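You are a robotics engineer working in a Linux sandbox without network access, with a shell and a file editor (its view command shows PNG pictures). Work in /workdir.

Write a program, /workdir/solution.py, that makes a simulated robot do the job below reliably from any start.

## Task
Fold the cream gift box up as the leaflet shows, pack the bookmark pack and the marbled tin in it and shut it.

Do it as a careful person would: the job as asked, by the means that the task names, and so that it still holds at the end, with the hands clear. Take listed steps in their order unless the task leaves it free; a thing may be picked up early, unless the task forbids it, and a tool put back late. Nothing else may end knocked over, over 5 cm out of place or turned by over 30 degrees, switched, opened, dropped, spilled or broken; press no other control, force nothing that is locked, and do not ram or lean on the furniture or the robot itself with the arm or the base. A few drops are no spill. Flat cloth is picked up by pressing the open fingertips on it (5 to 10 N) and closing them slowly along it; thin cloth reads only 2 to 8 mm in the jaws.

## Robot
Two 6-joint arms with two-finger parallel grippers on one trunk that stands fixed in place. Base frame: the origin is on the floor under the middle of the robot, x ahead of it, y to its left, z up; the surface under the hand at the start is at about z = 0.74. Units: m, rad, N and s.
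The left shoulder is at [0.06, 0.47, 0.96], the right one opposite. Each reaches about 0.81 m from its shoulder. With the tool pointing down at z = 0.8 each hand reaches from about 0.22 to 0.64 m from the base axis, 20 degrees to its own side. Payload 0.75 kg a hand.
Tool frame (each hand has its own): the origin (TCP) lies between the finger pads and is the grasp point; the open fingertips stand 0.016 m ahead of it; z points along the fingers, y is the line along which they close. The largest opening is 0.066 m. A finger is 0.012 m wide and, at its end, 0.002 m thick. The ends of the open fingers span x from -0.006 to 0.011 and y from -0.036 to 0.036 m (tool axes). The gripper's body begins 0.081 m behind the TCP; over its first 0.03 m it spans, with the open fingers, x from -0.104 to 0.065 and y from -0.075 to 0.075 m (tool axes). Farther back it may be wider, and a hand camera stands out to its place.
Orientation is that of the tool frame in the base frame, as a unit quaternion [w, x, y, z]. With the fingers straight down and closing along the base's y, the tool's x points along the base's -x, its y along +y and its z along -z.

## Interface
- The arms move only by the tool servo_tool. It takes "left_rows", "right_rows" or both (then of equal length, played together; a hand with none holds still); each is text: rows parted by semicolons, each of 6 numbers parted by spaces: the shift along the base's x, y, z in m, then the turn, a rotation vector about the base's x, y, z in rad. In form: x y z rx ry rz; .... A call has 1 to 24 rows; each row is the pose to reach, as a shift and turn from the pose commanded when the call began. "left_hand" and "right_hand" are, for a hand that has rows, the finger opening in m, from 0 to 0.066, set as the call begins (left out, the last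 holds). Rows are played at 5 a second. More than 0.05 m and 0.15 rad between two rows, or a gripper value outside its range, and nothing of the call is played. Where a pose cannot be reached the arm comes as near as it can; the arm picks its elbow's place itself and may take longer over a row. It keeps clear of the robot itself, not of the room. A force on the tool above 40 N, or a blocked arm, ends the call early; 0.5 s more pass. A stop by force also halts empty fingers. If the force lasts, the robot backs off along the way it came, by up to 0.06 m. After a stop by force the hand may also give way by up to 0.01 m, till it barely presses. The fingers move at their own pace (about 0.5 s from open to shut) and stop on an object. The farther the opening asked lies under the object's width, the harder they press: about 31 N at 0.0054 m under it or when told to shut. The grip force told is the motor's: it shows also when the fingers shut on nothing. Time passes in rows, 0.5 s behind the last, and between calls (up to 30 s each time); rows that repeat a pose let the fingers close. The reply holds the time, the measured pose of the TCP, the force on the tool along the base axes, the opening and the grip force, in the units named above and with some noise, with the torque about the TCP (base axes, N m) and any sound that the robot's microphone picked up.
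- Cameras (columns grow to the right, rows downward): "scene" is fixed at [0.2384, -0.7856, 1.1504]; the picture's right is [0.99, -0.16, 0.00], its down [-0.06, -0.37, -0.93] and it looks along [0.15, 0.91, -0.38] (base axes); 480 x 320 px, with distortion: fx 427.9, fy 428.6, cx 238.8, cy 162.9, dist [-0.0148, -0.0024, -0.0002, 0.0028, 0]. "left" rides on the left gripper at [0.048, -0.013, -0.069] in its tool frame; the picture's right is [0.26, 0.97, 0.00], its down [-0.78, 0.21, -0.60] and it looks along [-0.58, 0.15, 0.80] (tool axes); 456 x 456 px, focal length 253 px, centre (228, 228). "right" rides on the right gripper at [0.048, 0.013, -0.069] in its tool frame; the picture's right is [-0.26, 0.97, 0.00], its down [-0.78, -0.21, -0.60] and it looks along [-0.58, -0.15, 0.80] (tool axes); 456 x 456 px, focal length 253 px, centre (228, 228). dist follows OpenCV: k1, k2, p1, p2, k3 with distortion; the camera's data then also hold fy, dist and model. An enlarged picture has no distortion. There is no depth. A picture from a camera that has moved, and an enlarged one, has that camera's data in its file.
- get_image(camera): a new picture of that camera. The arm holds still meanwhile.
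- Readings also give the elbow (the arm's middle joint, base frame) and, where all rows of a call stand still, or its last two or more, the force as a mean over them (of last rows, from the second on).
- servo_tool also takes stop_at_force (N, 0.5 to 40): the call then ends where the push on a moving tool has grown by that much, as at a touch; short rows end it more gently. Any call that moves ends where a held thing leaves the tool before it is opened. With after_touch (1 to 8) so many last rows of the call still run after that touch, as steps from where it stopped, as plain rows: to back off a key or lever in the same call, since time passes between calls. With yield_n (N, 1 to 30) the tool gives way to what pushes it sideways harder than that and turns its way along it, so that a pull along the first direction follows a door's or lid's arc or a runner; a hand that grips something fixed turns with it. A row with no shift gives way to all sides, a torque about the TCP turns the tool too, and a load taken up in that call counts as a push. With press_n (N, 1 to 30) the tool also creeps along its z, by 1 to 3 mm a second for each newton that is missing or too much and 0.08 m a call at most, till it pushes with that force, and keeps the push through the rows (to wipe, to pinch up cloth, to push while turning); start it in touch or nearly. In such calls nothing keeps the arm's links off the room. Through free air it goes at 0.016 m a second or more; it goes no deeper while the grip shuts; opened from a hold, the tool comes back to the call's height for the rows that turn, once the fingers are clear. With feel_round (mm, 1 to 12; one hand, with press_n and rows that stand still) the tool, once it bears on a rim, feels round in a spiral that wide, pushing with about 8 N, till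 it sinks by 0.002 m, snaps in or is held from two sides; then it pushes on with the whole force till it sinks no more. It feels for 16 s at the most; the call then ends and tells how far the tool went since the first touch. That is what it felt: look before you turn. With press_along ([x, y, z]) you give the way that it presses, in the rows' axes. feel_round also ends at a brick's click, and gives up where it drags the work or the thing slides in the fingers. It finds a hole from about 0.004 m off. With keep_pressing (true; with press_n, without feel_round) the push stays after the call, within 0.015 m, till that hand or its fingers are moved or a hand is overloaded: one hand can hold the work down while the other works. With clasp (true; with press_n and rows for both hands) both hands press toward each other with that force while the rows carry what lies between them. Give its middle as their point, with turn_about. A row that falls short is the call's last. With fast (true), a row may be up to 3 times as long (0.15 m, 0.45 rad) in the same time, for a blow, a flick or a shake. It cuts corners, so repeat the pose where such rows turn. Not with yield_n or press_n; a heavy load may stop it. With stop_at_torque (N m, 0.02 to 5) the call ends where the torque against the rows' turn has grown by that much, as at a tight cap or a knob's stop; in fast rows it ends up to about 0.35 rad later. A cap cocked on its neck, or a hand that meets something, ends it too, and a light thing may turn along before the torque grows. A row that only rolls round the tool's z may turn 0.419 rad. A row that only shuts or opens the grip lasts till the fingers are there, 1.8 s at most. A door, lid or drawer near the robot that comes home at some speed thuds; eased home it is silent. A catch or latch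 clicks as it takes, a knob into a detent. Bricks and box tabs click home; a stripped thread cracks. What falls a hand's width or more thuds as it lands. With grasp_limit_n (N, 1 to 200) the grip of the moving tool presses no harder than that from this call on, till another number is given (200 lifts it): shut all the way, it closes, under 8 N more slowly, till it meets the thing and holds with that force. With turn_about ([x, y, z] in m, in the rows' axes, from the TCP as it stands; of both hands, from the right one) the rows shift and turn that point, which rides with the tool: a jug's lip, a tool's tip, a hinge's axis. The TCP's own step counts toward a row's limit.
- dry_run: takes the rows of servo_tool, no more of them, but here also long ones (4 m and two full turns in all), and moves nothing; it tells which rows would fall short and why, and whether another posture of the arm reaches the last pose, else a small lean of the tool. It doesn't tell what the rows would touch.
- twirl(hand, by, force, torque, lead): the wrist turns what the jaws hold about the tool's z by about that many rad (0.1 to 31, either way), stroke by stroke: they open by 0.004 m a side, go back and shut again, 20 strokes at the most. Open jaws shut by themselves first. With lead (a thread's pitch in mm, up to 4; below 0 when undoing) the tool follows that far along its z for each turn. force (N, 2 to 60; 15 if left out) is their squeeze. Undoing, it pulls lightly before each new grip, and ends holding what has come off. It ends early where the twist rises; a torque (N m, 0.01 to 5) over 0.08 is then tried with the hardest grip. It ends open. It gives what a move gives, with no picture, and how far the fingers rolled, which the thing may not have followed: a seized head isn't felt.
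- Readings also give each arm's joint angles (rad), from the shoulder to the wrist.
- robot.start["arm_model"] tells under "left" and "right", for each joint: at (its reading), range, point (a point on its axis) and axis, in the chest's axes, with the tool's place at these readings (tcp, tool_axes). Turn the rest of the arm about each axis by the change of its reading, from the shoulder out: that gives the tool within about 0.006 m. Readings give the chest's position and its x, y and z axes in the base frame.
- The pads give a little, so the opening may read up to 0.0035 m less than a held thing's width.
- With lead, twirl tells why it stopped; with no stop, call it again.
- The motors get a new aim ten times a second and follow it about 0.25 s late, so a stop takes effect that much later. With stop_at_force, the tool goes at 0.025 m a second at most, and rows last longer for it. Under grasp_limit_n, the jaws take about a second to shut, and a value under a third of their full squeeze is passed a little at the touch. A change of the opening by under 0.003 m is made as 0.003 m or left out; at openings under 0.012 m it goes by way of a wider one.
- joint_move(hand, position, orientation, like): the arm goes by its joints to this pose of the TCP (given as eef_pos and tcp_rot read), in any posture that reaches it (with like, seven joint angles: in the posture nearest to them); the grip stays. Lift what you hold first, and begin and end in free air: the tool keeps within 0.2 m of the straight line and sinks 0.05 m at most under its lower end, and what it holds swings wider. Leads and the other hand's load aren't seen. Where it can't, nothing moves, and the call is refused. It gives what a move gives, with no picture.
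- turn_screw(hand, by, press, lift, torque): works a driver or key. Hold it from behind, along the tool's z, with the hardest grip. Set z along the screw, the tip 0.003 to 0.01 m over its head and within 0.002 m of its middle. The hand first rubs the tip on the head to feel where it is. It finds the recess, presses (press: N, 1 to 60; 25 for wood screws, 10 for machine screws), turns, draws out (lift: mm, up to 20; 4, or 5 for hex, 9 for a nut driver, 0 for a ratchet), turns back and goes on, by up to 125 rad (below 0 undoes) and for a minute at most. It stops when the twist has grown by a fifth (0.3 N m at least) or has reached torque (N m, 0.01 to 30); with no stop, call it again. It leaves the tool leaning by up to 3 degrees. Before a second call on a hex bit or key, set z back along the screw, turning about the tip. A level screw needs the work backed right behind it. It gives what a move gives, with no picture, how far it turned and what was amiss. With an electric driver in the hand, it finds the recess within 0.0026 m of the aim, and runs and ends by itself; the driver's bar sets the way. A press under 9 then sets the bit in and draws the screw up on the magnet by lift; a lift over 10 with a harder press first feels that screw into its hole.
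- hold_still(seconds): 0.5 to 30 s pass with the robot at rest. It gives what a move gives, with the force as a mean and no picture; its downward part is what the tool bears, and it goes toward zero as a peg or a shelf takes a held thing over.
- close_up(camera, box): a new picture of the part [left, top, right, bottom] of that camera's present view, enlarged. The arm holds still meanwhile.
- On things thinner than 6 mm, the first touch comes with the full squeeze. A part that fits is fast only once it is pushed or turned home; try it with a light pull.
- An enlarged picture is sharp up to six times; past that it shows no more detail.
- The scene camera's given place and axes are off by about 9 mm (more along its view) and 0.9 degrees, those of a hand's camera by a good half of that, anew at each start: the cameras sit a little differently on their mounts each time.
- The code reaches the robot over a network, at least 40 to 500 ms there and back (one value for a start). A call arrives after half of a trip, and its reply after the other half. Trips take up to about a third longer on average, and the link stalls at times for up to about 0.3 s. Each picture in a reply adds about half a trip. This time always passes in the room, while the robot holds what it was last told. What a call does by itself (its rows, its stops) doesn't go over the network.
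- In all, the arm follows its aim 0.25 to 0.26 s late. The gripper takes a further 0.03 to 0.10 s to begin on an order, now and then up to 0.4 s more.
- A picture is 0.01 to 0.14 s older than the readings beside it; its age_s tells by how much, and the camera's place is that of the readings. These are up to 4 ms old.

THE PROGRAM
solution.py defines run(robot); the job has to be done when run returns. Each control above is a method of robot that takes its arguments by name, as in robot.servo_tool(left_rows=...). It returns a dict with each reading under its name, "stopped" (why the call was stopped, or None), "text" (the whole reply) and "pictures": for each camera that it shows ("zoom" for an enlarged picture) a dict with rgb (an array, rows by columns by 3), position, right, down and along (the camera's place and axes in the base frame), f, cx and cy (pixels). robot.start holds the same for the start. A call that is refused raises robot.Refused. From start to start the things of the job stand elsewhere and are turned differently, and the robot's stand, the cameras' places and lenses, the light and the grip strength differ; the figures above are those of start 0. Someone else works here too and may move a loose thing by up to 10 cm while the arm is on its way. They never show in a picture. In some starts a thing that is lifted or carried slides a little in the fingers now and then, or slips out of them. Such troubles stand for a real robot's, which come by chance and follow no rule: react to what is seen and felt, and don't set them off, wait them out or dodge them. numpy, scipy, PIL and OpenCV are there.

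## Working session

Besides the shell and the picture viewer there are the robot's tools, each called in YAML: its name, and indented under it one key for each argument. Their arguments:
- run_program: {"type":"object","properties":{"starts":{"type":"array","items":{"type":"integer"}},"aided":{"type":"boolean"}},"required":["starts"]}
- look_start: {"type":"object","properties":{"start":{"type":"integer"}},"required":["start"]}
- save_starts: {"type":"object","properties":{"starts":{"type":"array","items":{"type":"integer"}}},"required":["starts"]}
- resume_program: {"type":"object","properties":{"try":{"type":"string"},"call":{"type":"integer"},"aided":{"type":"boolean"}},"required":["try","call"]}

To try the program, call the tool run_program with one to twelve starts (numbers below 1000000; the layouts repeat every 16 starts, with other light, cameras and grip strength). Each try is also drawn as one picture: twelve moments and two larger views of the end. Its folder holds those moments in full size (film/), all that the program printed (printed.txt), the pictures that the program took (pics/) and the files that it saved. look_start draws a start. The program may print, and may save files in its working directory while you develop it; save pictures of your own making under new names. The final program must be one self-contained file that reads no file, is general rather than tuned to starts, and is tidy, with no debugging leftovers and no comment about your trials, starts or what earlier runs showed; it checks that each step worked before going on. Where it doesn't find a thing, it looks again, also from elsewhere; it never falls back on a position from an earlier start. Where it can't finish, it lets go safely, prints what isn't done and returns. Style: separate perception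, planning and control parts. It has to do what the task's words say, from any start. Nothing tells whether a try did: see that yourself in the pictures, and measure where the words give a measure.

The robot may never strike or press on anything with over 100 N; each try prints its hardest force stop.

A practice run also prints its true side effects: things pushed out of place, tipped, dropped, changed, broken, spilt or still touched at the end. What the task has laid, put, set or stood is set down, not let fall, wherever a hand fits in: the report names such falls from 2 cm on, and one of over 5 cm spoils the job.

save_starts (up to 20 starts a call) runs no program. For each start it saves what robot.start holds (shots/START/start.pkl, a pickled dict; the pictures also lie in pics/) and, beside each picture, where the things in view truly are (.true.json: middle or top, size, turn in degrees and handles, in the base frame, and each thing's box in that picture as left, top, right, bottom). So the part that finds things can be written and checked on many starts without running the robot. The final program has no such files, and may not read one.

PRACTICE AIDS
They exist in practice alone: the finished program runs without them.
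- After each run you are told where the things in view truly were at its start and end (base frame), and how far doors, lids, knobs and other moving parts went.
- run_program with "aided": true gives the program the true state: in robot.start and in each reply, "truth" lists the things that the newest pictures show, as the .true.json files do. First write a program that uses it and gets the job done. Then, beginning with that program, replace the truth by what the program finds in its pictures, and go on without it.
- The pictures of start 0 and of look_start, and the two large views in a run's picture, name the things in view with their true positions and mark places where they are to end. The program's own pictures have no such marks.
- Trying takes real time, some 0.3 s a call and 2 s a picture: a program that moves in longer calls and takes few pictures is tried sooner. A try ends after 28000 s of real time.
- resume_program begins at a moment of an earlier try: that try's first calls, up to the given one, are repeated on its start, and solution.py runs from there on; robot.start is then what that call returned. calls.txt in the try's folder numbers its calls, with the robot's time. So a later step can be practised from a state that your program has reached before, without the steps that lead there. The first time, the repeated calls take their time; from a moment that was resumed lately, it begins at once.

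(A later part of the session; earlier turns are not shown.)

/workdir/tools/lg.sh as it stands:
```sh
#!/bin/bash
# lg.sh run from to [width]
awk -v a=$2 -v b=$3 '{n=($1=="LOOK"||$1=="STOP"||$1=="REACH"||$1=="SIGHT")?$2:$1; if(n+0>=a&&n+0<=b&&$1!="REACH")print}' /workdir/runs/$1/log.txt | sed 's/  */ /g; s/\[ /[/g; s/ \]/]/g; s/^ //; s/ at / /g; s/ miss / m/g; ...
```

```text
truly, at the start (base frame, m): cream gift box middle [0.401, 0.061, 0.741], turned 3.0 degrees; bookmark pack middle [0.429, -0.28, 0.749], turned 19.0 degrees; cream gift box inside top [0.401, 0.063, 0.743], turned 3.0 degrees; marbled tin middle [0.334, -0.26, 0.75], turned -5.0 degrees; cream gift box left side middle [0.286, 0.054, 0.741], turned to 0.0 degrees (shut 90.0, open 0.0); cream gift box left front ear middle [0.292, -0.038, 0.741], turned to -0.0 degrees (shut 90.0, open 0.0); cream gift box left back ear middle [0.281, 0.144, 0.741], turned to 0.0 degrees (shut 90.0, open 0.0); cream gift box front wall middle [0.406, -0.029, 0.741], turned to -0.0 degrees (shut 90.0, open 0.0); cream gift box wall top middle [0.408, -0.056, 0.741], turned to -0.0 degrees (shut 90.0, open 0.0); cream gift box inner wall middle [0.41, -0.082, 0.741], turned to 0.0 degrees (shut 90.0, open 0.0); cream gift box back wall middle [0.396, 0.151, 0.741], turned to -0.0 degrees (shut 90.0, open 0.0); cream gift box left lid wing middle [0.287, 0.233, 0.741], turned to 0.0 degrees (shut 90.0, open 0.0); cream gift box lid middle [0.391, 0.236, 0.741], turned to -0.0 degrees (shut 90.0, open 0.0); cream gift box right side middle [0.516, 0.068, 0.741], turned to 0.0 degrees (shut 90.0, open 0.0); cream gift box right front ear middle [0.521, -0.025, 0.741], turned to -0.0 degrees (shut 90.0, open 0.0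); cream gift box right back ear middle [0.511, 0.157, 0.741], turned to 0.0 degrees (shut 90.0, open 0.0)
truly, at the end (base frame, m): cream gift box middle [0.378, -0.005, 0.742], turned 1.0 degrees; bookmark pack middle [0.429, -0.28, 0.749], turned 19.0 degrees; cream gift box inside top [0.378, -0.003, 0.743], turned 1.0 degrees; marbled tin middle [0.334, -0.26, 0.75], turned -5.0 degrees; cream gift box lid flap middle [0.373, 0.251, 0.742], turned to 0.2 degrees (shut 90.0, open 0.0); cream gift box left lid wing middle [0.27, 0.171, 0.742], turned to 0.4 degrees (shut 90.0, open 0.0); cream gift box lid middle [0.375, 0.17, 0.742], turned to 0.1 degrees (shut 90.0, open 0.0); cream gift box inner wall middle [0.381, -0.148, 0.742], turned to -0.8 degrees (shut 90.0, open 0.0); cream gift box wall top middle [0.38, -0.122, 0.742], turned to 2.3 degrees (shut 90.0, open 0.0); cream gift box left front ear middle [0.314, -0.072, 0.769], turned to 85.1 degrees (shut 90.0, open 0.0); cream gift box left back ear middle [0.308, 0.06, 0.768], turned to 83.2 degrees (shut 90.0, open 0.0); cream gift box right lid wing middle [0.479, 0.175, 0.742], turned to 0.4 degrees (shut 90.0, open 0.0); cream gift box front wall middle [0.38, -0.095, 0.742], turned to 0.0 degrees (shut 90.0, open 0.0); cream gift box back wall middle [0.376, 0.086, 0.742], turned to -0.1 degrees (shut 90.0, open 0.0); cream gift box right front ear middle [0.446, -0.07, 0.769], turned to 82.5 degrees (shut 90.0, open 0.0); cream gift box right back ear middle [0.446, 0.061, 0.769], turned to 87.7 degrees (shut 90.0, open 0.0)
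truly, parts that move: cream gift box left side turns from 90 (shut) to 0 (open) degrees: 0 at the start, 0 to 141.8 on the way, 82.3 at the end; cream gift box left front ear turns from 90 (shut) to 0 (open) degrees: -0 at the start, -15.8 to 153.9 on the way, 85.1 at the end; cream gift box left back ear turns from 90 (shut) to 0 (open) degrees: 0 at the start, -15.8 to 161.9 on the way, 83.2 at the end; cream gift box front wall turns from 90 (shut) to 0 (open) degrees: -0 at the start, -0.5 to 0.8 on the way, 0 at the end; cream gift box wall top turns from 90 (shut) to 0 (open) degrees: -0 at the start, -0 to 2.6 on the way, 2.3 at the end; cream gift box inner wall turns from 90 (shut) to 0 (open) degrees: 0 at the start, -1.4 to 0 on the way, -0.8 at the end; cream gift box back wall turns from 90 (shut) to 0 (open) degrees: -0 at the start, -0.5 to 0.2 on the way, -0.1 at the end; cream gift box left lid wing turns from 90 (shut) to 0 (open) degrees: 0 at the start, 0 to 0.4 on the way, 0.4 at the end
0 things @0-47 t70 [407.4  59.3   2.9] 
1 room @47-47 t70 [407.4  59.3   2.9] 
2 ready @47-81 t132 [399.8 119.4   4.5] 
3 up @81-165 t257 [393.2 123.7   5.6] ns=82 nfe=-4 nbe=-4 fs=83 ffe=-4 fbe=-4
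4 wall @165-190 t290 [377.9 140.3   5. ] ri=2 ns=82 nfe=-4 nbe=-4 fs=83 ffe=-4 fbe=-4
5 in @190-222 t350 [381.1 141.6   5.1] ri=2 ns=82 nbe=90 fs=81 ffe=-4 fbe=88
6 in @222-267 t430 [382.8  -7.3   1.7] ri=2 ns=83 nfe=85 nbe=90 fs=81 ffe=83 fbe=88
Trouble: the front wall is not between the fingers @293
Trouble: the front wall is not between the fingers @329
Trouble: the front wall is not between the fingers @365
Trouble: the front wall is not between the fingers @401
Trouble: the front wall is not between the fingers @437
Trouble: the front wall is not between the fingers @473
FAILED 7 lock the front wall @ 483  ri=2 nfe=85 nbe=83 ffe=82 fbe=88

start 79: the program ran to its end; ended at 928 s after 529 calls; force stops 2, the hardest at 40 N; side effects: none; picture: runs/073_start79/film.png
truly, at the start (base frame, m): cream gift box middle [0.318, -0.036, 0.741], turned -26.0 degrees; bookmark pack middle [0.537, -0.243, 0.749], turned -124.0 degrees; cream gift box inside top [0.319, -0.034, 0.743], turned -26.0 degrees; marbled tin middle [0.398, -0.278, 0.75], turned -24.0 degrees; cream gift box right front ear middle [0.382, -0.169, 0.741], turned to -0.0 degrees (shut 90.0, open 0.0); cream gift box back wall middle [0.357, 0.046, 0.741], turned to -0.0 degrees (shut 90.0, open 0.0); cream gift box left side middle [0.214, 0.014, 0.741], turned to 0.0 degrees (shut 90.0, open 0.0); cream gift box left back ear middle [0.254, 0.095, 0.741], turned to 0.0 degrees (shut 90.0, open 0.0); cream gift box right side middle [0.422, -0.085, 0.741], turned to 0.0 degrees (shut 90.0, open 0.0); cream gift box front wall middle [0.279, -0.117, 0.741], turned to -0.0 degrees (shut 90.0, open 0.0); cream gift box lid middle [0.394, 0.122, 0.741], turned to -0.0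 degrees (shut 90.0, open 0.0); cream gift box left front ear middle [0.175, -0.069, 0.741], turned to -0.0 degrees (shut 90.0, open 0.0); cream gift box left lid wing middle [0.301, 0.17, 0.741], turned to 0.0 degrees (shut 90.0, open 0.0); cream gift box inner wall middle [0.256, -0.165, 0.741], turned to 0.0 degrees (shut 90.0, open 0.0); cream gift box wall top middle [0.267, -0.141, 0.741], turned to -0.0 degrees (shut 90.0, open 0.0); cream gift box right back ear middle [0.461, -0.005, 0.741], turned to 0.0 degrees (shut 90.0, open 0.0)
truly, at the end (base frame, m): cream gift box middle [0.376, -0.013, 0.741], turned -7.0 degrees; bookmark pack middle [0.345, -0.009, 0.752], turned -7.0 degrees; cream gift box inside top [0.376, -0.011, 0.743], turned -7.0 degrees; marbled tin middle [0.412, -0.013, 0.753], turned 0.0 degrees; cream gift box wall top middle [0.369, -0.076, 0.789], turned to 81.4 degrees (shut 90.0, open 0.0); cream gift box front wall middle [0.369, -0.079, 0.765], turned to 89.5 degrees (shut 90.0, open 0.0); cream gift box inner wall middle [0.369, -0.072, 0.766], turned to 97.8 degrees (shut 90.0, open 0.0); cream gift box left front ear middle [0.307, -0.069, 0.765], turned to 89.6 degrees (shut 90.0, open 0.0); cream gift box lid flap middle [0.37, -0.068, 0.764], turned to 84.6 degrees (shut 90.0, open 0.0); cream gift box left back ear middle [0.319, 0.058, 0.765], turned to 89.7 degrees (shut 90.0, open 0.0); cream gift box right front ear middle [0.431, -0.083, 0.765], turned to 89.6 degrees (shut 90.0, open 0.0); cream gift box back wall middle [0.384, 0.054, 0.765], turned to 87.5 degrees (shut 90.0, open 0.0); cream gift box right back ear middle [0.448, 0.043, 0.765], turned to 89.7 degrees (shut 90.0, open 0.0); cream gift box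 lid middle [0.377, -0.006, 0.786], turned to 94.9 degrees (shut 90.0, open 0.0); cream gift box left lid wing middle [0.29, 0.002, 0.768], turned to 89.9 degrees (shut 90.0, open 0.0); cream gift box left side middle [0.285, -0.002, 0.765], turned to 89.6 degrees (shut 90.0, open 0.0)
truly, parts that move: cream gift box right front ear turns from 90 (shut) to 0 (open) degrees: -0 at the start, -22.5 to 145.7 on the way, 89.6 at the end; cream gift box back wall turns from 90 (shut) to 0 (open) degrees: -0 at the start, -6.7 to 90.6 on the way, 87.5 at the end; cream gift box left side turns from 90 (shut) to 0 (open) degrees: 0 at the start, 0 to 142.2 on the way, 89.6 at the end; cream gift box left back ear turns from 90 (shut) to 0 (open) degrees: 0 at the start, -17.2 to 161.9 on the way, 89.7 at the end; cream gift box right side turns from 90 (shut) to 0 (open) degrees: 0 at the start, 0 to 146.3 on the way, 89.6 at the end; cream gift box front wall turns from 90 (shut) to 0 (open) degrees: -0 at the start, -0.2 to 90.9 on the way, 89.5 at the end; cream gift box lid turns from 90 (shut) to 0 (open) degrees: -0 at the start, -0.3 to 94.9 on the way, 94.9 at the end; cream gift box left front ear turns from 90 (shut) to 0 (open) degrees: -0 at the start, -17.2 to 152.7 on the way, 89.6 at the end
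0 things @0-48 t79 [319.  -32.8 -25.7] 
1 room @48-48 t79 [319.  -32.8 -25.7] 
STOP 57 row 4 (right hand):  40 N (the readings are from after the stop); 
Trouble: stopped in row 4 (right hand): the force on the tool passed its limit at 40 N (the readings are from after the stop); the commanded pose is now the measured one @57
STOP 74 row 5 (right hand):  40 N (the readings are from after the stop); 
Trouble: stopped in row 5 (right hand): the force on the tool passed its limit at 40 N (the readings are from after the stop); the commanded pose is now the measured one @74
2 ready @48-119 t200 [389.2 127.6  -2. ] 
3 up @119-204 t336 [390.  133.2  -1.9] ns=82 nfe=-5 nbe=-5 fs=86 ffe=-8 fbe=-8
4 wall @204-215 t354 [388.5 135.6  -2.1] ri=8 ns=82 nfe=-5 nbe=-5 fs=85 ffe=-8 fbe=-8
5 in @215-247 t421 [387.4 138.   -2.1] ri=8 ns=83 nbe=91 fs=86 ffe=-8 fbe=88
6 in @247-290 t503 [384.1  -4.4  -3.8] ri=8 ns=83 nfe=84 nbe=91 fs=84 ffe=82 fbe=88
7 wall @290-329 t580 [384.3  -0.   -4. ] fr=90 ri=79 in=100 ns=89 nfe=90 nbe=88 fs=89 ffe=90 fbe=88
8 up @329-427 t748 [375.4 -10.   -6.1] fr=90 ri=80 in=100 fl=45 nfe=90 nbe=88 nw=94 fs=89 fbe=87 fw=92
9 wall @427-443 t780 [377.9 -10.5  -5.9] fr=90 ri=80 in=100 fl=44 ns=89 nfe=90 nbe=89 nw=90 fs=89 ffe=90 fbe=88
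10 pack @443-465 t815 [378.8  -9.6  -6.1] fr=90 ri=80 in=100 ba=36 fl=44 ns=89 nfe=90 nbe=89 nw=90 ffe=90 fbe=88
11 tin @465-488 t847 [378.3  -8.8  -6.1] fr=90 ri=80 in=100 ba=36 fl=44 ns=89 nfe=90 nbe=89 nw=90 ffe=90 fw=92
12 box @488-527 t919 [376.3  -9.3  -6.5] fr=90 ri=81 in=98 ba=88 li=95 fl=85 ns=90 nfe=90 nw=90 fs=90 ffe=90 fw=91
```

```bash
cd /workdir; cp -r src src_073; tools/lg.sh 073_start78 166 190 190; echo; tools/lg.sh 073_start78 274 286 170
```

```text
166 t261 L n5 [-3.9 15. 91.9] m[-3.9 0. -3.7] w65.9 F[7. -9. -4.] g0 | ns=82 nfe=-4 nbe=-4 fs=83 ffe=-4 fbe=-4
167 t262 L n3 [-3.1 14.1 72.8] m[-3.1 -0.9 -0.8] w65.9 F[0. -3. 4.] g0 | ns=82 nfe=-4 nbe=-4 fs=83 ffe=-4 fbe=-4
LOOK 168 l box ok=1 q=0.84 n=107 tries=1 cpu0.5 spot [392.6 124.3 5.6] d[-0.6 0.6 -0.] bias [0.2 -0.2 0.7] err [8.4 -2.7 -0.1] ns=82/82~2 nfe=-3/-4~1 nbe=-7/-4~5 fs=85/83~1 ffe=-3/-4~1 fbe=-
169 t264 L n5 [-2.4 12.8 3.5] m[-2.4 -2.2 -0.1] w43.9 F[-1. 1. 9.] g0 | ns=82 nfe=-4 nbe=-4 fs=83 ffe=-4 fbe=-4
170 t265 L n2 [-10.5 25.5 3.9] m[-0. -6.3 0.2] w43.9 F[8. -10. 9.] g0 | ns=82 nfe=-4 nbe=-4 fs=83 ffe=-4 fbe=-4
171 t266 L n2 [-12.4 28.7 3.8] m[-1.9 -3.2 0.2] w43.9 F[7. -12. 10.] g0 | ns=82 nfe=-4 nbe=-4 fs=83 ffe=-4 fbe=-4
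172 t267 L n2 [-2.9 12.7 12.9] m[-2.9 -2.3 -2.7] w43.9 F[-1. 0. -7.] g0 | ns=82 nfe=-4 nbe=-4 fs=83 ffe=-4 fbe=-4
173 t269 L n3 [-2.5 12.3 101.1] m[-2.5 -2.7 -2.5] w65.9 F[-1. 0. -6.] g0 | ns=82 nfe=-4 nbe=-4 fs=83 ffe=-4 fbe=-4
LOOK 174 l box ok=1 q=0.85 n=136 tries=1 cpu0.4 spot [380.2 138.6 5.4] d[-0.4 -1.4 -0.2] bias [-0. 0.1 -0.1] err [7.2 -2.1 0.1] ns=82/82~2 nfe=-3/-4~1 nbe=-7/-4~5 fs=85/83~1 ffe=-3/-4~1 fbe=
175 t271 L n5 [-6.1 -138.5 94.6] m[-6.1 -2.5 0.1] w65.9 F[-10. 15. -1.] g0 | ns=82 nfe=-4 nbe=-4 fs=83 ffe=-4 fbe=-4
176 t272 L n3 [-5.3 -139.4 73.] m[-5.3 -3.4 0.5] w65.9 F[2. -2. 4.] g0 | ns=82 nfe=-4 nbe=-4 fs=83 ffe=-4 fbe=-4
LOOK 177 l box ok=1 q=0.88 n=86 tries=1 cpu0.4 spot [380.2 138.7 5.] d[-0. 0.1 -0.4] bias [-0. 0. 1.6] err [7.2 -2. -0.3] ns=82/82~2 nfe=-3/-4~1 nbe=-7/-4~5 fs=85/83~1 ffe=-3/-4~0 fbe=-5/-4~
178 t274 L n2 [-1.8 -141. 22.7] m[-1.8 -3.8 1.5] w65.9 F[-9. 15. 2.] g0 | ns=82 nfe=-4 nbe=-4 fs=83 ffe=-4 fbe=-4
179 t275 L n5 [-1.4 -139.8 0.4] m[-1.4 -2.5 -0.7] w65.9 F[8. -11. 19.] g0 | ns=82 nfe=-4 nbe=-4 fs=83 ffe=-4 fbe=-4
180 t277 L n4 [-1.2 -135.6 0.2] m[-1.2 -1.3 -0.9] w57.2 F[-2. 3. 22.] g6 | ns=82 nfe=-4 nbe=-4 fs=83 ffe=-4 fbe=-4
181 t279 L n5 [-0.7 -125.9 13.3] m[-0.7 1.9 -5.] w38.9 F[1. 3. 20.] g0 | ri=2 ns=82 nfe=-4 nbe=-4 fs=83 ffe=-4 fbe=-4
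182 t281 L n6 [-4.4 -136.4 59.8] m[-4.4 -4.6 -0.5] w54.7 F[-8. 14. 1.] g0 | ri=2 ns=82 nfe=-4 nbe=-4 fs=83 ffe=-4 fbe=-4
183 t282 L n2 [-3.5 -136.9 88.1] m[-3.5 -0.9 -6.4] w65.9 F[1. -1. -5.] g0 | ri=2 ns=82 nfe=-4 nbe=-4 fs=83 ffe=-4 fbe=-4
184 t283 L n3 [-2.5 -139.1 73.1] m[-2.5 -3.1 0.6] w65.9 F[2. -3. 3.] g0 | ri=2 ns=82 nfe=-4 nbe=-4 fs=83 ffe=-4 fbe=-4
LOOK 185 l box ok=1 q=0.76 n=102 tries=1 cpu0.8 spot [378. 140.2 5.] d[-2.2 1.5 -0.] bias [0.1 -0.1 1.4] err [7. -2.3 -0.3] ri=12/2~5 ns=82/82~2 nfe=-3/-4~1 nbe=-7/-4~5 fs=85/83~1 ffe=-3/-4~
186 t285 L n4 [12.9 -89.6 201.1] m[0.5 -0.2 -5.4] w65.9 F[3. -4. -4.] g0 | ri=2 ns=82 nfe=-4 nbe=-4 fs=83 ffe=-4 fbe=-4
187 t287 L n3 [12. -89.6 182.5] m[-0.4 -0.2 -2.] w65.9 F[14. -14. 2.] g0 | ri=2 ns=82 nfe=-4 nbe=-4 fs=83 ffe=-4 fbe=-4
LOOK 188 l box ok=1 q=0.83 n=284 tries=1 cpu0.6 spot [377.9 140.3 5.] d[-0.1 0.1 0.] bias [0.1 -0.2 1.3] err [6.9 -2.2 -0.3] ri=7/2~3 ns=82/82~1 nfe=-4/-4~1 nbe=-5/-4~1 fs=84/83~1 ffe=-3/-4~
189 t289 L n3 [-8.9 -138.1 91.5] m[-8.9 -2.1 -3.] w65.9 F[-9. 14. 0.] g0 | ri=2 ns=82 nfe=-4 nbe=-4 fs=83 ffe=-4 fbe=-4
190 t290 L n3 [-1.9 -139.3 72.5] m[-1.9 -3.3 0.] w65.9 F[2. -4. 3.] g0 | ri=2 ns=82 nfe=-4 nbe=-4 fs=83 ffe=-4 fbe=-4

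274 t452 R n5 [-0.6 -186.1 59.1] m[-0.6 -0.1 0.1] w0.0 F[2. 1. 3.] g24 | ri=2 ns=83 nfe=85 nbe=90 fs=81 ffe=83 fbe=88
275 t454 R n3 [1.1 -186.1 36.2] m[1.1 -0.1 -0.8] w0.0 F[-5. -2. 4.] g24 | ri=2 ns=83 nfe=85 nbe=90 fs=81 ffe=83 fbe=88
276 t456 L n10 [-4.7 4.3 37.9] m[-4.7 -0.7 -1.1] w29.9 F[-1. 3. 4.] g0 | ri=2 ns=83 nfe=85 nbe=90 fs=81 ffe=83 fbe=88
277 t458 L n3 [-3.8 1.4 18.2] m[-3.8 -3.6 1.2] w29.9 F[-5. 5. 4.] g0 | ri=2 ns=83 nfe=85 nbe=90 fs=81 ffe=83 fbe=88
278 t459 L n4 [-2.8 1.3 5.6] m[-2.8 -3.7 0.6] w30.2 F[-4. 7. 19.] g0 | ri=2 ns=83 nfe=85 nbe=88 fs=81 ffe=83 fbe=88
279 t462 R n10 [-2.4 -142.3 32.4] m[-2.4 9.2 1.4] w0.0 F[0. 1. -6.] g24 | ri=3 ns=83 nfe=85 nbe=88 fs=81 ffe=83 fbe=88
280 t464 R n6 [-1.8 -113.1 69.2] m[-1.8 4.3 0.1] w0.0 F[-1. 1. -7.] g23 | ri=3 ns=83 nfe=85 nbe=88 fs=81 ffe=83 fbe=88
281 t464 R n1 [-0.9 -111.8 71.8] m[-0.9 0.3 0.3] w13.0 F[1. -0. -6.] g0 | ri=3 ns=83 nfe=85 nbe=88 fs=81 ffe=83 fbe=88
282 t466 R n1 [-0. -104.9 72.2] m[-0. 0.3 -0.7] w24.1 F[-6. -4. 3.] g0 | ri=3 ns=83 nfe=85 nbe=88 fs=81 ffe=83 fbe=88
283 t466 R n1 [0.5 -97.3 73.6] m[0.5 0.1 0.6] w33.8 F[-6. -4. 3.] g0 | ri=3 ns=83 nfe=85 nbe=88 fs=81 ffe=83 fbe=88
284 t468 R n3 [0.2 -71.1 70.8] m[0.2 -0.1 0.3] w43.9 F[-6. -5. 3.] g0 | ri=3 ns=83 nfe=85 nbe=88 fs=81 ffe=83 fbe=88
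285 t469 R n2 [-0.8 -58.7 63.4] m[-0.8 0.1 -0.3] w43.9 F[-7. -7. 3.] g0 | ri=3 ns=83 nfe=85 nbe=88 fs=81 ffe=83 fbe=88
286 t470 R n2 [-0.5 -59.2 43.] m[-0.5 -5.8 -5.9] w43.9 F[-6. -7. 2.] g0 | ri=3 ns=83 nfe=85 nbe=88 fs=81 ffe=83 fbe=88
```

```bash
cd /workdir && tools/lg.sh 073_start79 49 58 230;  tools/lg.sh 073_start79 70 74 230; tools/lg.sh 073_start76 168 194 150 | cut -c1-130
```

```text
49 t88 R n5 [111.9 -209.7 222.7] m[-0.7 -0.8 0.7] w66.0 F[4. 7. 2.] g0 | 
50 t89 R n3 [111.9 -208.6 199.1] m[-0.8 0.4 -0.9] w66.0 F[0. 1. 4.] g0 | 
51 t91 L n4 [-59.1 208.7 96.8] m[0.9 -1.3 1.8] w66.0 F[-7. 3. 2.] g0 | 
52 t92 L n3 [-60.4 209.1 74.5] m[-0.4 -0.9 1.5] w66.0 F[1. 0. 4.] g0 | 
LOOK 53 l box ok=1 q=0.84 n=79 tries=1 cpu0.3 spot [318.8 -32.8 -25.6] d[-0.2 0.1 0.1] bias [0. -0. 0.9] err [0.7 2.8 0.]
54 t94 R n4 [60.1 -140.5 93.7] m[0.1 -0.5 -2.2] w66.0 F[0. 2. 3.] g0 | 
55 t96 R n3 [61.1 -139.8 72.5] m[1.1 0.2 -1.4] w66.0 F[-0. 1. 5.] g0 | 
56 t97 L n5 [-60.8 208.7 3.8] m[-0.8 -1.3 0.8] w15.8 F[0. 0. 3.] g0 R n5 [60.5 -139.7 4.] m[0.5 0.3 0.1] w15.8 F[-1. -1. 9.] g0 | 
57 t99 L n13 [-71.6 224.2 5.7] m[83.8 -125.8 2.7] w15.8 F[-7. 3. 3.] g0 R n13 [65.9 -116.1 4.] m[-38.2 -202.4 0.] w15.5 F[2. 8. -2.] g0 | 
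STOP 57 row 4 (right hand): 40 N (the readings are from after the stop); 
58 t100 L n1 [-74.4 224.5 5.6] m[-2.8 0.3 -4.1] w15.8 F[3. -1. -5.] g0 | 
LOOK 70 l box ok=1 q=0.79 n=69 tries=1 cpu0.2 spot [324.6 -17. -22.5] d[5.8 15.8 3.1] bias [-0.4 -1.2 0.4] err [0.1 0.9 -0.]
71 t120 R n4 [60.6 -142.4 96.1] m[0.6 -2.4 0.1] w65.7 F[-1. 2. 4.] g0 | 
72 t121 R n3 [61.4 -142.1 74.4] m[1.4 -2.1 0.5] w65.7 F[1. 2. 4.] g0 | 
73 t123 L n5 [-59.5 209.9 3.4] m[0.5 -0.1 0.4] w15.8 F[1. -1. 5.] g0 R n5 [60.7 -142.2 4.1] m[0.7 -2.2 0.1] w16.2 F[0. 1. 4.] g0 | 
74 t125 L n13 [-66.4 223.7 5.] m[69.1 -117.4 2.] w15.8 F[-8. 2. 3.] g0 R n13 [65.6 -122.3 4.] m[-43.8 -186. 0.1] w15.8 F[2. 11. -1.] g0 | 
STOP 74 row 5 (right hand): 40 N (the readings are from after the stop); 
168 t326 L n3 [-1.9 15.2 71.5] m[-1.9 0.2 -2.2] w65.7 F[1. -1. 2.] g0 | ns=84 nfe=-8 nbe=-8 fs=86 ffe=-7 fbe=-7
LOOK 169 l box ok=1 q=0.88 n=113 tries=1 cpu0.7 spot [398.7 117.2 3.2] d[-0.5 0.6 0.2] bias [0.2 -0.3 0.1] err [-0.1 0.7 0.5] ns=8
170 t329 L n5 [-1.5 15.4 3.6] m[-1.5 0.4 -0.] w43.7 F[1. -1. 5.] g0 | ns=84 nfe=-8 nbe=-8 fs=86 ffe=-7 fbe=-7
171 t331 L n2 [-5.4 32.6 3.4] m[-1. -5.6 -0.2] w43.3 F[5. -11. 10.] g0 | ns=84 nfe=-8 nbe=-8 fs=85 ffe=-7 fbe=-7
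172 t332 L n2 [-6. 36.7 3.4] m[-1.6 -1.5 -0.2] w43.2 F[5. -10. 10.] g0 | ns=84 nfe=-8 nbe=-8 fs=85 ffe=-7 fbe=-7
173 t334 L n2 [-1.2 15.7 14.4] m[-1.2 0.7 -1.2] w43.7 F[-0. -0. -6.] g0 | ns=84 nfe=-8 nbe=-8 fs=85 ffe=-7 fbe=-7
174 t335 L n3 [-2.5 13.6 101.3] m[-2.5 -1.4 -2.3] w65.7 F[-1. -0. -6.] g0 | ns=84 nfe=-8 nbe=-8 fs=85 ffe=-7 fbe=-7
LOOK 175 l box ok=1 q=0.83 n=142 tries=1 cpu0.5 spot [392.5 139.1 3.] d[-0.4 -1. -0.] bias [0. 0.1 0.1] err [-0.8 1.3 0.5] ns=85/8
176 t338 L n5 [-4.4 -137.4 94.8] m[-4.4 -1.4 0.3] w65.7 F[-9. 14. -0.] g0 | ns=84 nfe=-8 nbe=-8 fs=85 ffe=-7 fbe=-7
177 t340 L n3 [-2.7 -137.6 73.4] m[-2.7 -1.6 0.9] w65.7 F[0. -2. 3.] g0 | ns=84 nfe=-8 nbe=-8 fs=85 ffe=-7 fbe=-7
LOOK 178 l box ok=1 q=0.91 n=87 tries=1 cpu0.5 spot [392.7 138.9 2.8] d[0.2 -0.2 -0.2] bias [-0.1 0.1 0.1] err [-0.5 1.2 0.3] ns=8
179 t343 L n2 [0.4 -139.6 21.6] m[0.4 -2.3 0.4] w65.7 F[-10. 16. 2.] g0 | ns=84 nfe=-8 nbe=-8 fs=85 ffe=-7 fbe=-7
180 t345 L n5 [-1.2 -137.4 0.2] m[-1.2 -0.1 -0.8] w65.0 F[-6. 11. 20.] g0 | ns=84 nfe=-8 nbe=-8 fs=85 ffe=-7 fbe=-7
181 t346 L n4 [-1.2 -135.7 0.3] m[-1.2 -1.5 -0.9] w59.5 F[-3. 4. 18.] g6 | ns=84 nfe=-8 nbe=-8 fs=85 ffe=-7 fbe=-7
182 t349 L n5 [-1. -125. 13.1] m[-1. 3.6 -5.6] w41.5 F[-0. 0. 19.] g0 | ri=3 ns=84 nfe=-8 nbe=-8 fs=85 ffe=-7 fbe=-7
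183 t351 L n6 [-2.1 -135.1 59.3] m[-2.1 -2.1 -1.] w57.4 F[-9. 14. 1.] g0 | ri=3 ns=84 nfe=-8 nbe=-8 fs=85 ffe=-7 fbe=-7
184 t352 L n2 [-1.7 -134.9 88.2] m[-1.7 1.1 -6.3] w65.5 F[2. -2. -5.] g0 | ri=3 ns=84 nfe=-8 nbe=-8 fs=85 ffe=-7 fbe=-7
185 t354 L n3 [-1.3 -136.2 73.4] m[-1.3 -0.2 0.9] w65.5 F[2. -2. 3.] g0 | ri=3 ns=84 nfe=-8 nbe=-8 fs=85 ffe=-7 fbe=-7
LOOK 186 l box ok=1 q=0.87 n=85 tries=1 cpu0.9 spot [391.3 140. 2.8] d[-1.4 1.1 0.] bias [0.1 -0.1 0.5] err [0. 0.8 0.3] ri=3/3~3 
187 t357 L n2 [-1.4 -137.6 23.3] m[-1.4 -0.4 0.1] w65.5 F[-9. 16. 2.] g0 | ri=3 ns=84 nfe=-8 nbe=-8 fs=85 ffe=-7 fbe=-7
188 t359 L n5 [-1.6 -137. 0.5] m[-1.6 0.3 -0.6] w65.4 F[-7. 14. 22.] g0 | ri=3 ns=84 nfe=-8 nbe=-8 fs=85 ffe=-7 fbe=-7
189 t361 L n4 [-1.6 -135.2 0.8] m[-1.6 -1. -0.3] w60.0 F[4. -7. 20.] g8 | ri=3 ns=84 nfe=-8 nbe=-8 fs=85 ffe=-7 fbe=-7
190 t363 L n5 [-1.2 -129.8 17.5] m[-1.2 -1.3 -1.3] w56.3 F[4. -5. 19.] g6 | ri=29 in=15 ns=84 nfe=-8 nbe=-8 fs=85 ffe=-7 fbe=-7
191 t366 L n6 [-1.6 -139.5 59.8] m[-1.6 -2.2 -0.6] w66.0 F[-10. 16. 0.] g0 | ri=9 ns=84 nfe=-8 nbe=-8 fs=85 ffe=-7 fbe=-7
192 t367 L n2 [-1.3 -138.3 89.7] m[-1.3 -2.3 -4.8] w66.0 F[3. -3. -5.] g0 | ri=9 ns=84 nfe=-8 nbe=-8 fs=85 ffe=-7 fbe=-7
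193 t369 L n3 [-1.3 -137.7 73.5] m[-1.3 -1.7 1.] w66.0 F[1. -2. 3.] g0 | ri=9 ns=84 nfe=-8 nbe=-8 fs=85 ffe=-7 fbe=-7
LOOK 194 l box ok=1 q=0.87 n=103 tries=1 cpu0.9 spot [390.3 140.9 2.9] d[-1. 0.9 0.1] bias [0.1 -0.1 0.2] err [-0.4 0.6 0.4] ri=8/
```

```bash
cd /workdir; ls; wc -l src/*; cat src/h_folding.py 2>/dev/null | head -400
```

```text
__pycache__
dev
pics
runs
shots
solution.py
src
src_069
src_070
src_072
src_073
start0
tmp
tools
   179 src/a_geometry.py
   211 src/b_shapes.py
   402 src/c_perception.py
   505 src/d_planning.py
   240 src/e_control.py
   115 src/f_watch.py
   144 src/g_skills.py
   317 src/h_folding.py
   136 src/i_job.py
  2249 total
class Folder(Worker):
    """Folds the box."""

    def fold_up(self, name):
        """Folds a panel up with one hand, in as many goes as it takes to stay up."""
        site, tilts = CLAW_SITES[name], [-2.5, -.5, -4.]
        self.bring(name)
        for _ in range(10):
            self.approach('left', claw_aim(site, 14, 0, WIDE, HOVER), creases=site.creases[:1])
            angle = max(0., sum(self.box[crease] for crease in site.creases))
            claw = next((claw for claw in site.claws if angle < claw.below), None)
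            if claw is None:
                return
            if not self.bring(name) and not self._claw(site, claw, angle, tilts[0] * (angle < 22)):
                tilts.append(tilts.pop(0))
        raise Trouble('the %s does not stay up' % name)

    def _claw(self, site, claw, angle, tilt, press=15.5):
        """One finger stands on the card. The other closes on the panel's edge, and the hand rolls.
        Tells whether the fingers got a hold."""
        arm = self.arms['left']
        reach, height = site.length * heading(angle)
        inset = min(60 - reach, claw.inset)
        stance = lambda *state: claw_aim(site, inset, *state)
        trace = lambda aims, opening=None, **settings: self.trace('left', aims, opening, **settings)
        self.box.expect_between(site.creases[0], angle - 4, 104 if claw.pinch else angle + 40)
        for name, crease in self.box.creases.items():
            if crease.parent in site.creases:
                self.box.expect(name, self.box[name] - 7 * bool(claw.pinch), 2.4 + 3 * bool(claw.pinch))
        trace([stance(tilt, WIDE, height + 20)])
        trace([stance(tilt, WIDE, *stage) for stage in ((10, 0), (6, 0), (0, 0), (0, press / 2), (0, press))], step=20)
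        least = inset + reach - 13 if angle < 8 else claw.closing
        for tilt in tilt + np.arange(4.):
            trace([stance(tilt, inset + reach, 0, press, claw.pull)], least, squeeze=9 + .8 * claw.pull, hold=3)
            if arm.opening < 62:
                break
        if angle < 8 and arm.opening < least + 2.5:
            trace([stance(tilt, arm.opening, lift) for lift in (2, 25)])
            return False
        standing = arm.opening - reach
        rolls = np.linspace(tilt, claw.roll, 1 + int(np.ceil((claw.roll - tilt) / 8.2)))[1:]
        trace([stance(roll, max(claw.closing, claw_opening(site.length, height, standing, roll)), 0, press, claw.pull * (roll < 20))
               for roll in rolls], claw.closing)
        if claw.pinch and arm.opening < 39:
            openings = np.linspace(arm.opening, max(7, claw.closing), 5)
            trace([stance(claw.roll, opening, 0, .7 * press) for opening in openings], claw.closing, squeeze=22, hold=5 * claw.pinch)
            for roll, opening, force in RELEASE:
                if opening > arm.opening + 3:
                    trace([stance(roll, opening, 0, force)], opening, squeeze=FULL_SQUEEZE)
            trace([stance(18, 38, 2), stance(10, 38, 8)], 38)
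            trace([stance(8, 50, 10), stance(0, 50, site.length + 15)], 50)
        else:
            narrow, wide = arm.opening, np.clip(arm.opening + 16, 50, WIDE)
            trace([stance(.7 * claw.roll, (narrow + wide) / 2, 1, 3), stance(.5 * claw.roll, wide, 4),
                   stance(.4 * claw.roll, wide, 8), stance(0, wide, .8 * site.length + 20)], wide, squeeze=FULL_SQUEEZE)
        return True

    def turn_ears(self, names, hold, peak, enough):
        """Turns ears in, as far as `peak`, till they rest at `enough`. The other hand holds the box."""
        holding = False
        for name in names:
            ear = EARS[name]
            for go in range(4):
                self.approach(ear.hand, ear_aim(ear, self.box[name], HOVER + 5), 40, creases=[name])
                if self.box[name] >= enough - 8 * go:
                    break
                if go == 3:
                    raise Trouble('the %s does not stay in' % name)
                if not holding:
                    self.hold_down(hold)
                    holding = True
                self._turn_ear(name, peak)
        if holding:
            self.let_go(hold.hand)
            self.park(hold.hand)

    def _turn_ear(self, name, peak, force=1.4):
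        ear, start, side = EARS[name], self.box[name], self.box.creases[name].parent
        outward, rest = 30 / np.tan(self.box[side] * DEG), springback(peak) + 6
        trace = lambda aims, opening=None, **settings: self.trace(ear.hand, aims, opening, **settings)
        self.box.expect_between(name, start - 4, rest + 12)
        self.box.unsettle([side], 4)
        trace([ear_aim(ear, start, height, outward + 2) for height in (HOVER + 5, 30)], 30)
        trace([ear_aim(ear, start, 30, outward / 2)], 4, squeeze=25, hold=2)
        trace([ear_aim(ear, angle, 30, outward / 2 * max(0, 1 - angle / 40), force)
               for angle in np.linspace(start, peak - 15, int((peak - start) / 8))[1:]], lead=.8)
        trace([ear_aim(ear, angle, force=force) for angle in (peak - 7, peak)], lead=.8, hold=10)
        trace([ear_aim(ear, rest + (peak - rest) * part, force=force * part) for part in np.linspace(1, 0, 10)[1:]])
        trace([ear_aim(ear, rest, height, outward / 2) for height in (30, 30, HOVER + 5)], 25, squeeze=FULL_SQUEEZE)

    def roll_front(self):
        """Pushes the front wall up, and folds the inner wall over the ears and down inside."""
        self.approach('right', midline_aim((-150, HOVER + 10), -30), creases=['front'])
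        front, rim, inner = (max(0, self.box[crease]) for crease in FRONT_CREASES)
        if rim + inner > 70:
            self._stand_front_up(front)
        else:
            self._fold_front_over(front, rim, inner)
        self.trace('left', [pressing(HOLD_BASE_FROM_BEHIND).raised(6).shifted([0, *shift]) for shift in ((0, 0), (37, 55), (95, 62))])
        self.trace('left', [pressing(HOLD_BACK_WALL).raised(height) for height in (40, 12)], HOLD_BACK_WALL.opening)
        self.press_on(HOLD_BACK_WALL)
        for pose in FOLD_DOWN:
            self.trace('right', [fold_aim(pose)], pose.opening, step=8, turn_step=5.7, lead=.8)

    def _fold_front_over(self, front, rim, inner):
        folding = lambda poses: [fold_aim(pose, front, rim, inner) for pose in poses]
        if front < 20:
            start = [midline_aim(point, -40, push=push) for point, push in SCOOP]
        else:
            start = [folding(FOLD_OVER[0])[0].raised(0).shifted([0, -12, 0])]
        self.travel('right', start[0].raised(35).shifted([0, -6, 0]).at(self.box.spot), 0)
        self.hold_down(HOLD_BASE_FROM_BEHIND)
        self.trace('right', start, step=12)
        for stage in FOLD_OVER:
            self.trace('right', folding(stage), stage[0].opening, step=13, lead=.8)

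    def _stand_front_up(self, front):
        """Raises a front wall whose inner wall is folded over already."""
        angles = np.linspace(min(front, 80), 85, 6)
        outside = wall_aim(angles[0]).shifted([0, -14, 0])
        self.travel('right', outside.raised(40).at(self.box.spot), 44)
        self.hold_down(HOLD_BASE_FROM_BEHIND)
        self.trace('right', [outside.raised(10), outside.raised(4)] + [wall_aim(angle, 1.5) for angle in angles], step=12, lead=.8)

    def pinch_tabs_home(self):
        """Pinches the inner wall to the front wall. Rocking the hand outward lifts the tabs over the
        floor of the box. Once the walls lie together, the tabs are worked down into their slots."""
        arm, height = self.arms['right'], 19
        trace = lambda aims, opening=None, **settings: self.trace('right', aims, opening, lead=0, **settings)
        pinch = lambda lean, force=0.: midline_aim((-58.5, height), lean, 4.75, (0, -force))
        trace([pinch(3, 3)], 0, step=5, hold=5)
        if arm.opening < 3:
            raise Trouble('the front wall is not between the fingers')
        for _ in range(9):
            if self.tabs_are_home() or height < 8:
                break
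            trace([pinch(-np.interp(arm.opening, (9, 16), (5, 15)), 2)], squeeze=FULL_SQUEEZE, turn_step=3.4, hold=3)
            trace([pinch(0, 1)], turn_step=3.4, hold=3)
            if arm.opening < 10 and not self.tabs_are_home():
                trace([pinch(5, 7), pinch(0, 4)], turn_step=2, hold=1)
                height -= 4
                if not self.tabs_are_home():
                    trace([pinch(0, force) for force in (4, 4, 8, 12)], 0, squeeze=14, hold=2)
        height = arm.pose.tip[2] - TABLE
        trace([pinch(0)], hold=1)
        trace([pinch(0)], 24, squeeze=FULL_SQUEEZE, hold=3)
        self.let_go('right')
        self.let_go('left')

    def tabs_are_home(self):
        return self.motion.clicks >= TABS

    def front_stands(self):
        """Looks whether the front wall stands, or how far it has sprung back."""
        for name in FRONT_EARS:
            self.box.expect(name, 86, 2.4)
        self.box.unsettle(('near side', 'far side') + BACK_EARS, 4)
        self.park('left')
        self.inspect('right', self.box, (0, -70, 25), ['front'], [dict(zip(FRONT_CREASES, state)) for state in FRONT_STATES])
        return self.box['front'] > 80

    def press(self, hold, force):
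        self.hold_down(hold, force / 2)
        self.trace(hold.hand, [pressing(hold, force)], hold=5)
        self.let_go(hold.hand)

    def raise_back(self):
        """Lifts the lid by a wing till the back wall stands, so that its crease sets."""
        box = self.box
        trace = lambda aims, opening=None, **settings: self.trace('left', aims, opening, **settings)
        self.approach('left', wing_aim(box['back'], box['lid']).raised(55), 40)
        back, lid = box['back'], box['lid']
        self.hold_down(HOLD_BASE_FROM_FRONT)
        box.expect_between('back', back - 4, 55)
        box.expect_between('lid', lid - 6, lid + 16)
        trace([wing_aim(back, lid).raised(height) for height in (40, 0)], 30, step=15)
        trace([wing_aim(back, lid)], 0, squeeze=12, hold=5)
        trace([wing_aim(angle, lid + angle / 5, 1) for angle in np.linspace(back, 40, 7)[1:]], lead=.8)
        trace([wing_aim(angle, lid + 8, 1) for angle in np.linspace(40, 80, 7)[1:]], lead=.8, hold=10)
        trace([wing_aim(42 + 38 * part, lid + 2 + 6 * part, part) for part in np.linspace(1, 0, 7)[1:]], lead=0)
        trace([wing_aim(42, lid + 2).raised(height) for height in (0, 0, 50)], 20, squeeze=FULL_SQUEEZE, lead=0)
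        self.let_go('right')

    def swing_lid(self):
        """The left hand swings the lid over while the right one holds the box."""
        left = lambda aims: self.trace('left', aims, lead=.8)
        back, lid = self.box['back'], self.box['lid']
        upright = max(22, lid)
        self.travel('left', lid_aim(back, lid, 85, 42, gap=25).at(self.box.spot))
        self.hold_down(HOLD_RIM_LOW, 13)
        left([lid_aim(back, lid, 85, 42, gap=5)]
             + [lid_aim(back + (82 - back) * part, lid + (upright - lid) * part, 85 + 3 * part, 42, 1.2 * part)
                for part in np.linspace(0, 1, 8)])
        left([lid_aim(82 + 8 * min(1, 3 * part), max(upright, 22 + 28 * part), 88 - 36 * part, 42 - 7 * part, 1.5 + 1.5 * part)
              for part in np.linspace(0, 1, 8)[1:]])
        left([lid_aim(90, 54, 55, 35, 3), lid_aim(90, 58, 59, 35, 3), lowering_aim(151, 2.5)])
        self.trace('right', [midline_aim((-55, height), -50) for height in (52, 57)], hold=1)
        self.trace('right', [midline_aim((-100, 62), -50)])

    def catch_lid(self, slope):
        """The left hand comes down on a lid that stands ajar."""
        self.travel('right', (BEFORE_FLAP if slope < LOW_LID else BEFORE_RIM).at(self.box.spot), 0)
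        self.travel('left', lowering_aim(slope - 3, 0).shifted([0, 12, 25]).at(self.box.spot))
        self.trace('left', [lowering_aim(slope - 3, 0).shifted([0, 6, 6]), lowering_aim(max(slope, 151), 0)], step=10)

    def tuck_flap(self):
        """The right hand guides the flap in behind the front wall as the left one lowers the lid."""
        flap = min(self.box['flap'], 55)
        tucking = lambda slope, angle: flap_aim(slope, angle, force=(angle - flap) / 14)
        self.trace('right', [BEFORE_FLAP, flap_aim(150, flap, 16)])
        self.trace('right', [tucking(149, angle) for angle in np.linspace(flap, 77, 4)], lead=.8)
        self.arms['left'].trim *= 0
        for stage in TUCK_IN:
            self.motion.move({'left': [lowering_aim(slope).at(self.box.spot) for slope, _ in stage],
                              'right': [tucking(*state).at(self.box.spot) for state in stage]}, lead=.6)

    def press_lid_home(self):
        """The left hand presses the lid down. If the flap stands on the rim, the right one nudges it off."""
        arm = self.arms['left']
        self.trace('right', [midline_aim((-70, 60), -40)])
        self.trace('left', [lowering_aim(171)], hold=1)
        if arm.pose.tip[2] - arm.goal.tip[2] > 4.5:
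            self.trace('left', [lowering_aim(163, 2)])
            self.trace('right', [midline_aim((y, 60), -40, push=(4, 0)) for y in (-56, -50, -44)], step=6)
            self.trace('left', [lowering_aim(168)])
        self.trace('right', [midline_aim(point, -40) for point in ((-75, 64), (-110, 80))])
        self.trace('left', [lowering_aim(slope, 5) for slope in (174, 177, 179)], hold=3)
        self.motion.move({'left': [arm.goal.raised(10), arm.goal.raised(40).shifted([0, 20, 0]), arm.goal.raised(90).shifted([0, 40, 0])]})

    def lid_gap(self):
        """Looks by how many degrees the lid stands open."""
        self.park('left')
        for crease, angle in zip(LID_CREASES, LID_STATES[2]):
            self.box.expect(crease, angle, 5)
        self.inspect('right', self.box, (0, 0, 45), ['back', 'lid'], [dict(zip(LID_CREASES, state)) for state in LID_STATES], 36)
        return 180 - self.box['back'] - self.box['lid']


class Packer(Folder):
    """Puts the items into the box."""

    def find(self, item):
        """Looks where an item was last seen, and then all over the table."""
        try:
            self.inspect('right', item)
        except Trouble:
            if not self.watch.search_item(item, self.scan('right', SEARCH_PLACES)):
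                raise Trouble('the %s is not to be found' % item.name)
        item.level = CARD * is_in_box(item, self.box)

    def clear_away(self, item):
        goal = parking_spot(item, self.watch.ground, self.watch.others(item))
        self.slide(item, lambda: item_stroke(item, goal, self.watch.ground),
                   lambda: np.linalg.norm(goal[:2] - item.spot[:2]) < 25)

    def is_packed(self, item):
        self.find(item)
        if item.level and not self.watch.look('right', self.box, (NEAR, MOVED)):
            self.inspect('right', self.box)
        return is_packed(item, self.box, self.watch.items)

    def pack(self, item):
        """Takes an item from where it lies and sets it down in its part of the box."""
        place = room_for(item, self.box, self.watch.items).mean(0)
        plan = lambda: packing_moves(item, self.box, place, self.watch.ground, self.watch.others(item))
        if plan() is None and not item.level:
            self.clear_away(item)
        take, put, yaw = plan() or (None,) * 3
        if take is None:
            raise Trouble('the %s cannot be taken where it lies' % item.name)
        self.approach('right', take.raised(HOVER), thing=item)
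        self.trace('right', [take.raised(height) for height in (45, 25)], thing=item, lead=.8)
        self.trace('right', [take], thing=item, step=12, lead=0)
        self.trace('right', [take], 0, item, squeeze=16, hold=6, lead=0)
        try:
            self._carry(item, take.at(item.spot), put.at(self.box.spot))
            self._look_past(item, put)
            slip = self.watch.slip_in_hand('right', item, self.box.spot[2] + yaw, put.tip[2] - CARD)
            self._set_down(put.shifted(-slip @ frame_of(self.box.spot)[0]), self.box)
        except Trouble:
            if self._holds(item):
                self._carry(item, self.arms['right'].goal, take.at(item.spot))
                self._set_down(take, item)
            else:
                item.values[:2] = self.arms['right'].pose.tip[:2]
            raise
        item.values[:], item.level = [*to_world(self.box.spot, [*place, 0])[0, :2], wrapped(self.box.spot[2] + yaw)], CARD

    def _holds(self, item):
        return abs(self.arms['right'].opening - item.width) < 6

    def _carry(self, item, start, end):
        """Takes the item in the hand from the aim `start` to just over the aim `end`."""
        start, end = (goal.raised(TABLE + CLEARANCE - goal.tip[2]) for goal in (start, end))
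        for path in ([start], swing('right', start, end, .14)):
            if self._holds(item):
                self.motion.move({'right': path}, step=45, carrying=True)
        if not self._holds(item):
            raise Trouble('the %s is not in the hand' % item.name)

    def _look_past(self, item, put):
        """Looks how the box lies under the item in the hand."""
        for height in (0, 70):
            if height:
                self.trace('right', [put.raised(CLEARANCE + height)], carrying=True)
            if self.watch.look('right', self.box, (NEAR, MOVED), item):
                return
        raise Trouble('the box does not show')

    def _set_down(self, goal, thing):
        """Lowers the item in the hand to an aim in the frame of `thing`, and lets it go."""
        trace = lambda aims, opening=None, **settings: self.trace('right', aims, opening, thing, **settings)
        trace([goal.raised(height) for height in (CLEARANCE - goal.tip[2], 35)], lead=.8, carrying=True)
        trace([goal.raised(12), goal.raised(-1)], step=12, lead=0, carrying=True)
        trace([goal, goal, goal.raised(HOVER + 10)], self.arms['right'].opening + 12, squeeze=FULL_SQUEEZE, lead=0)
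```

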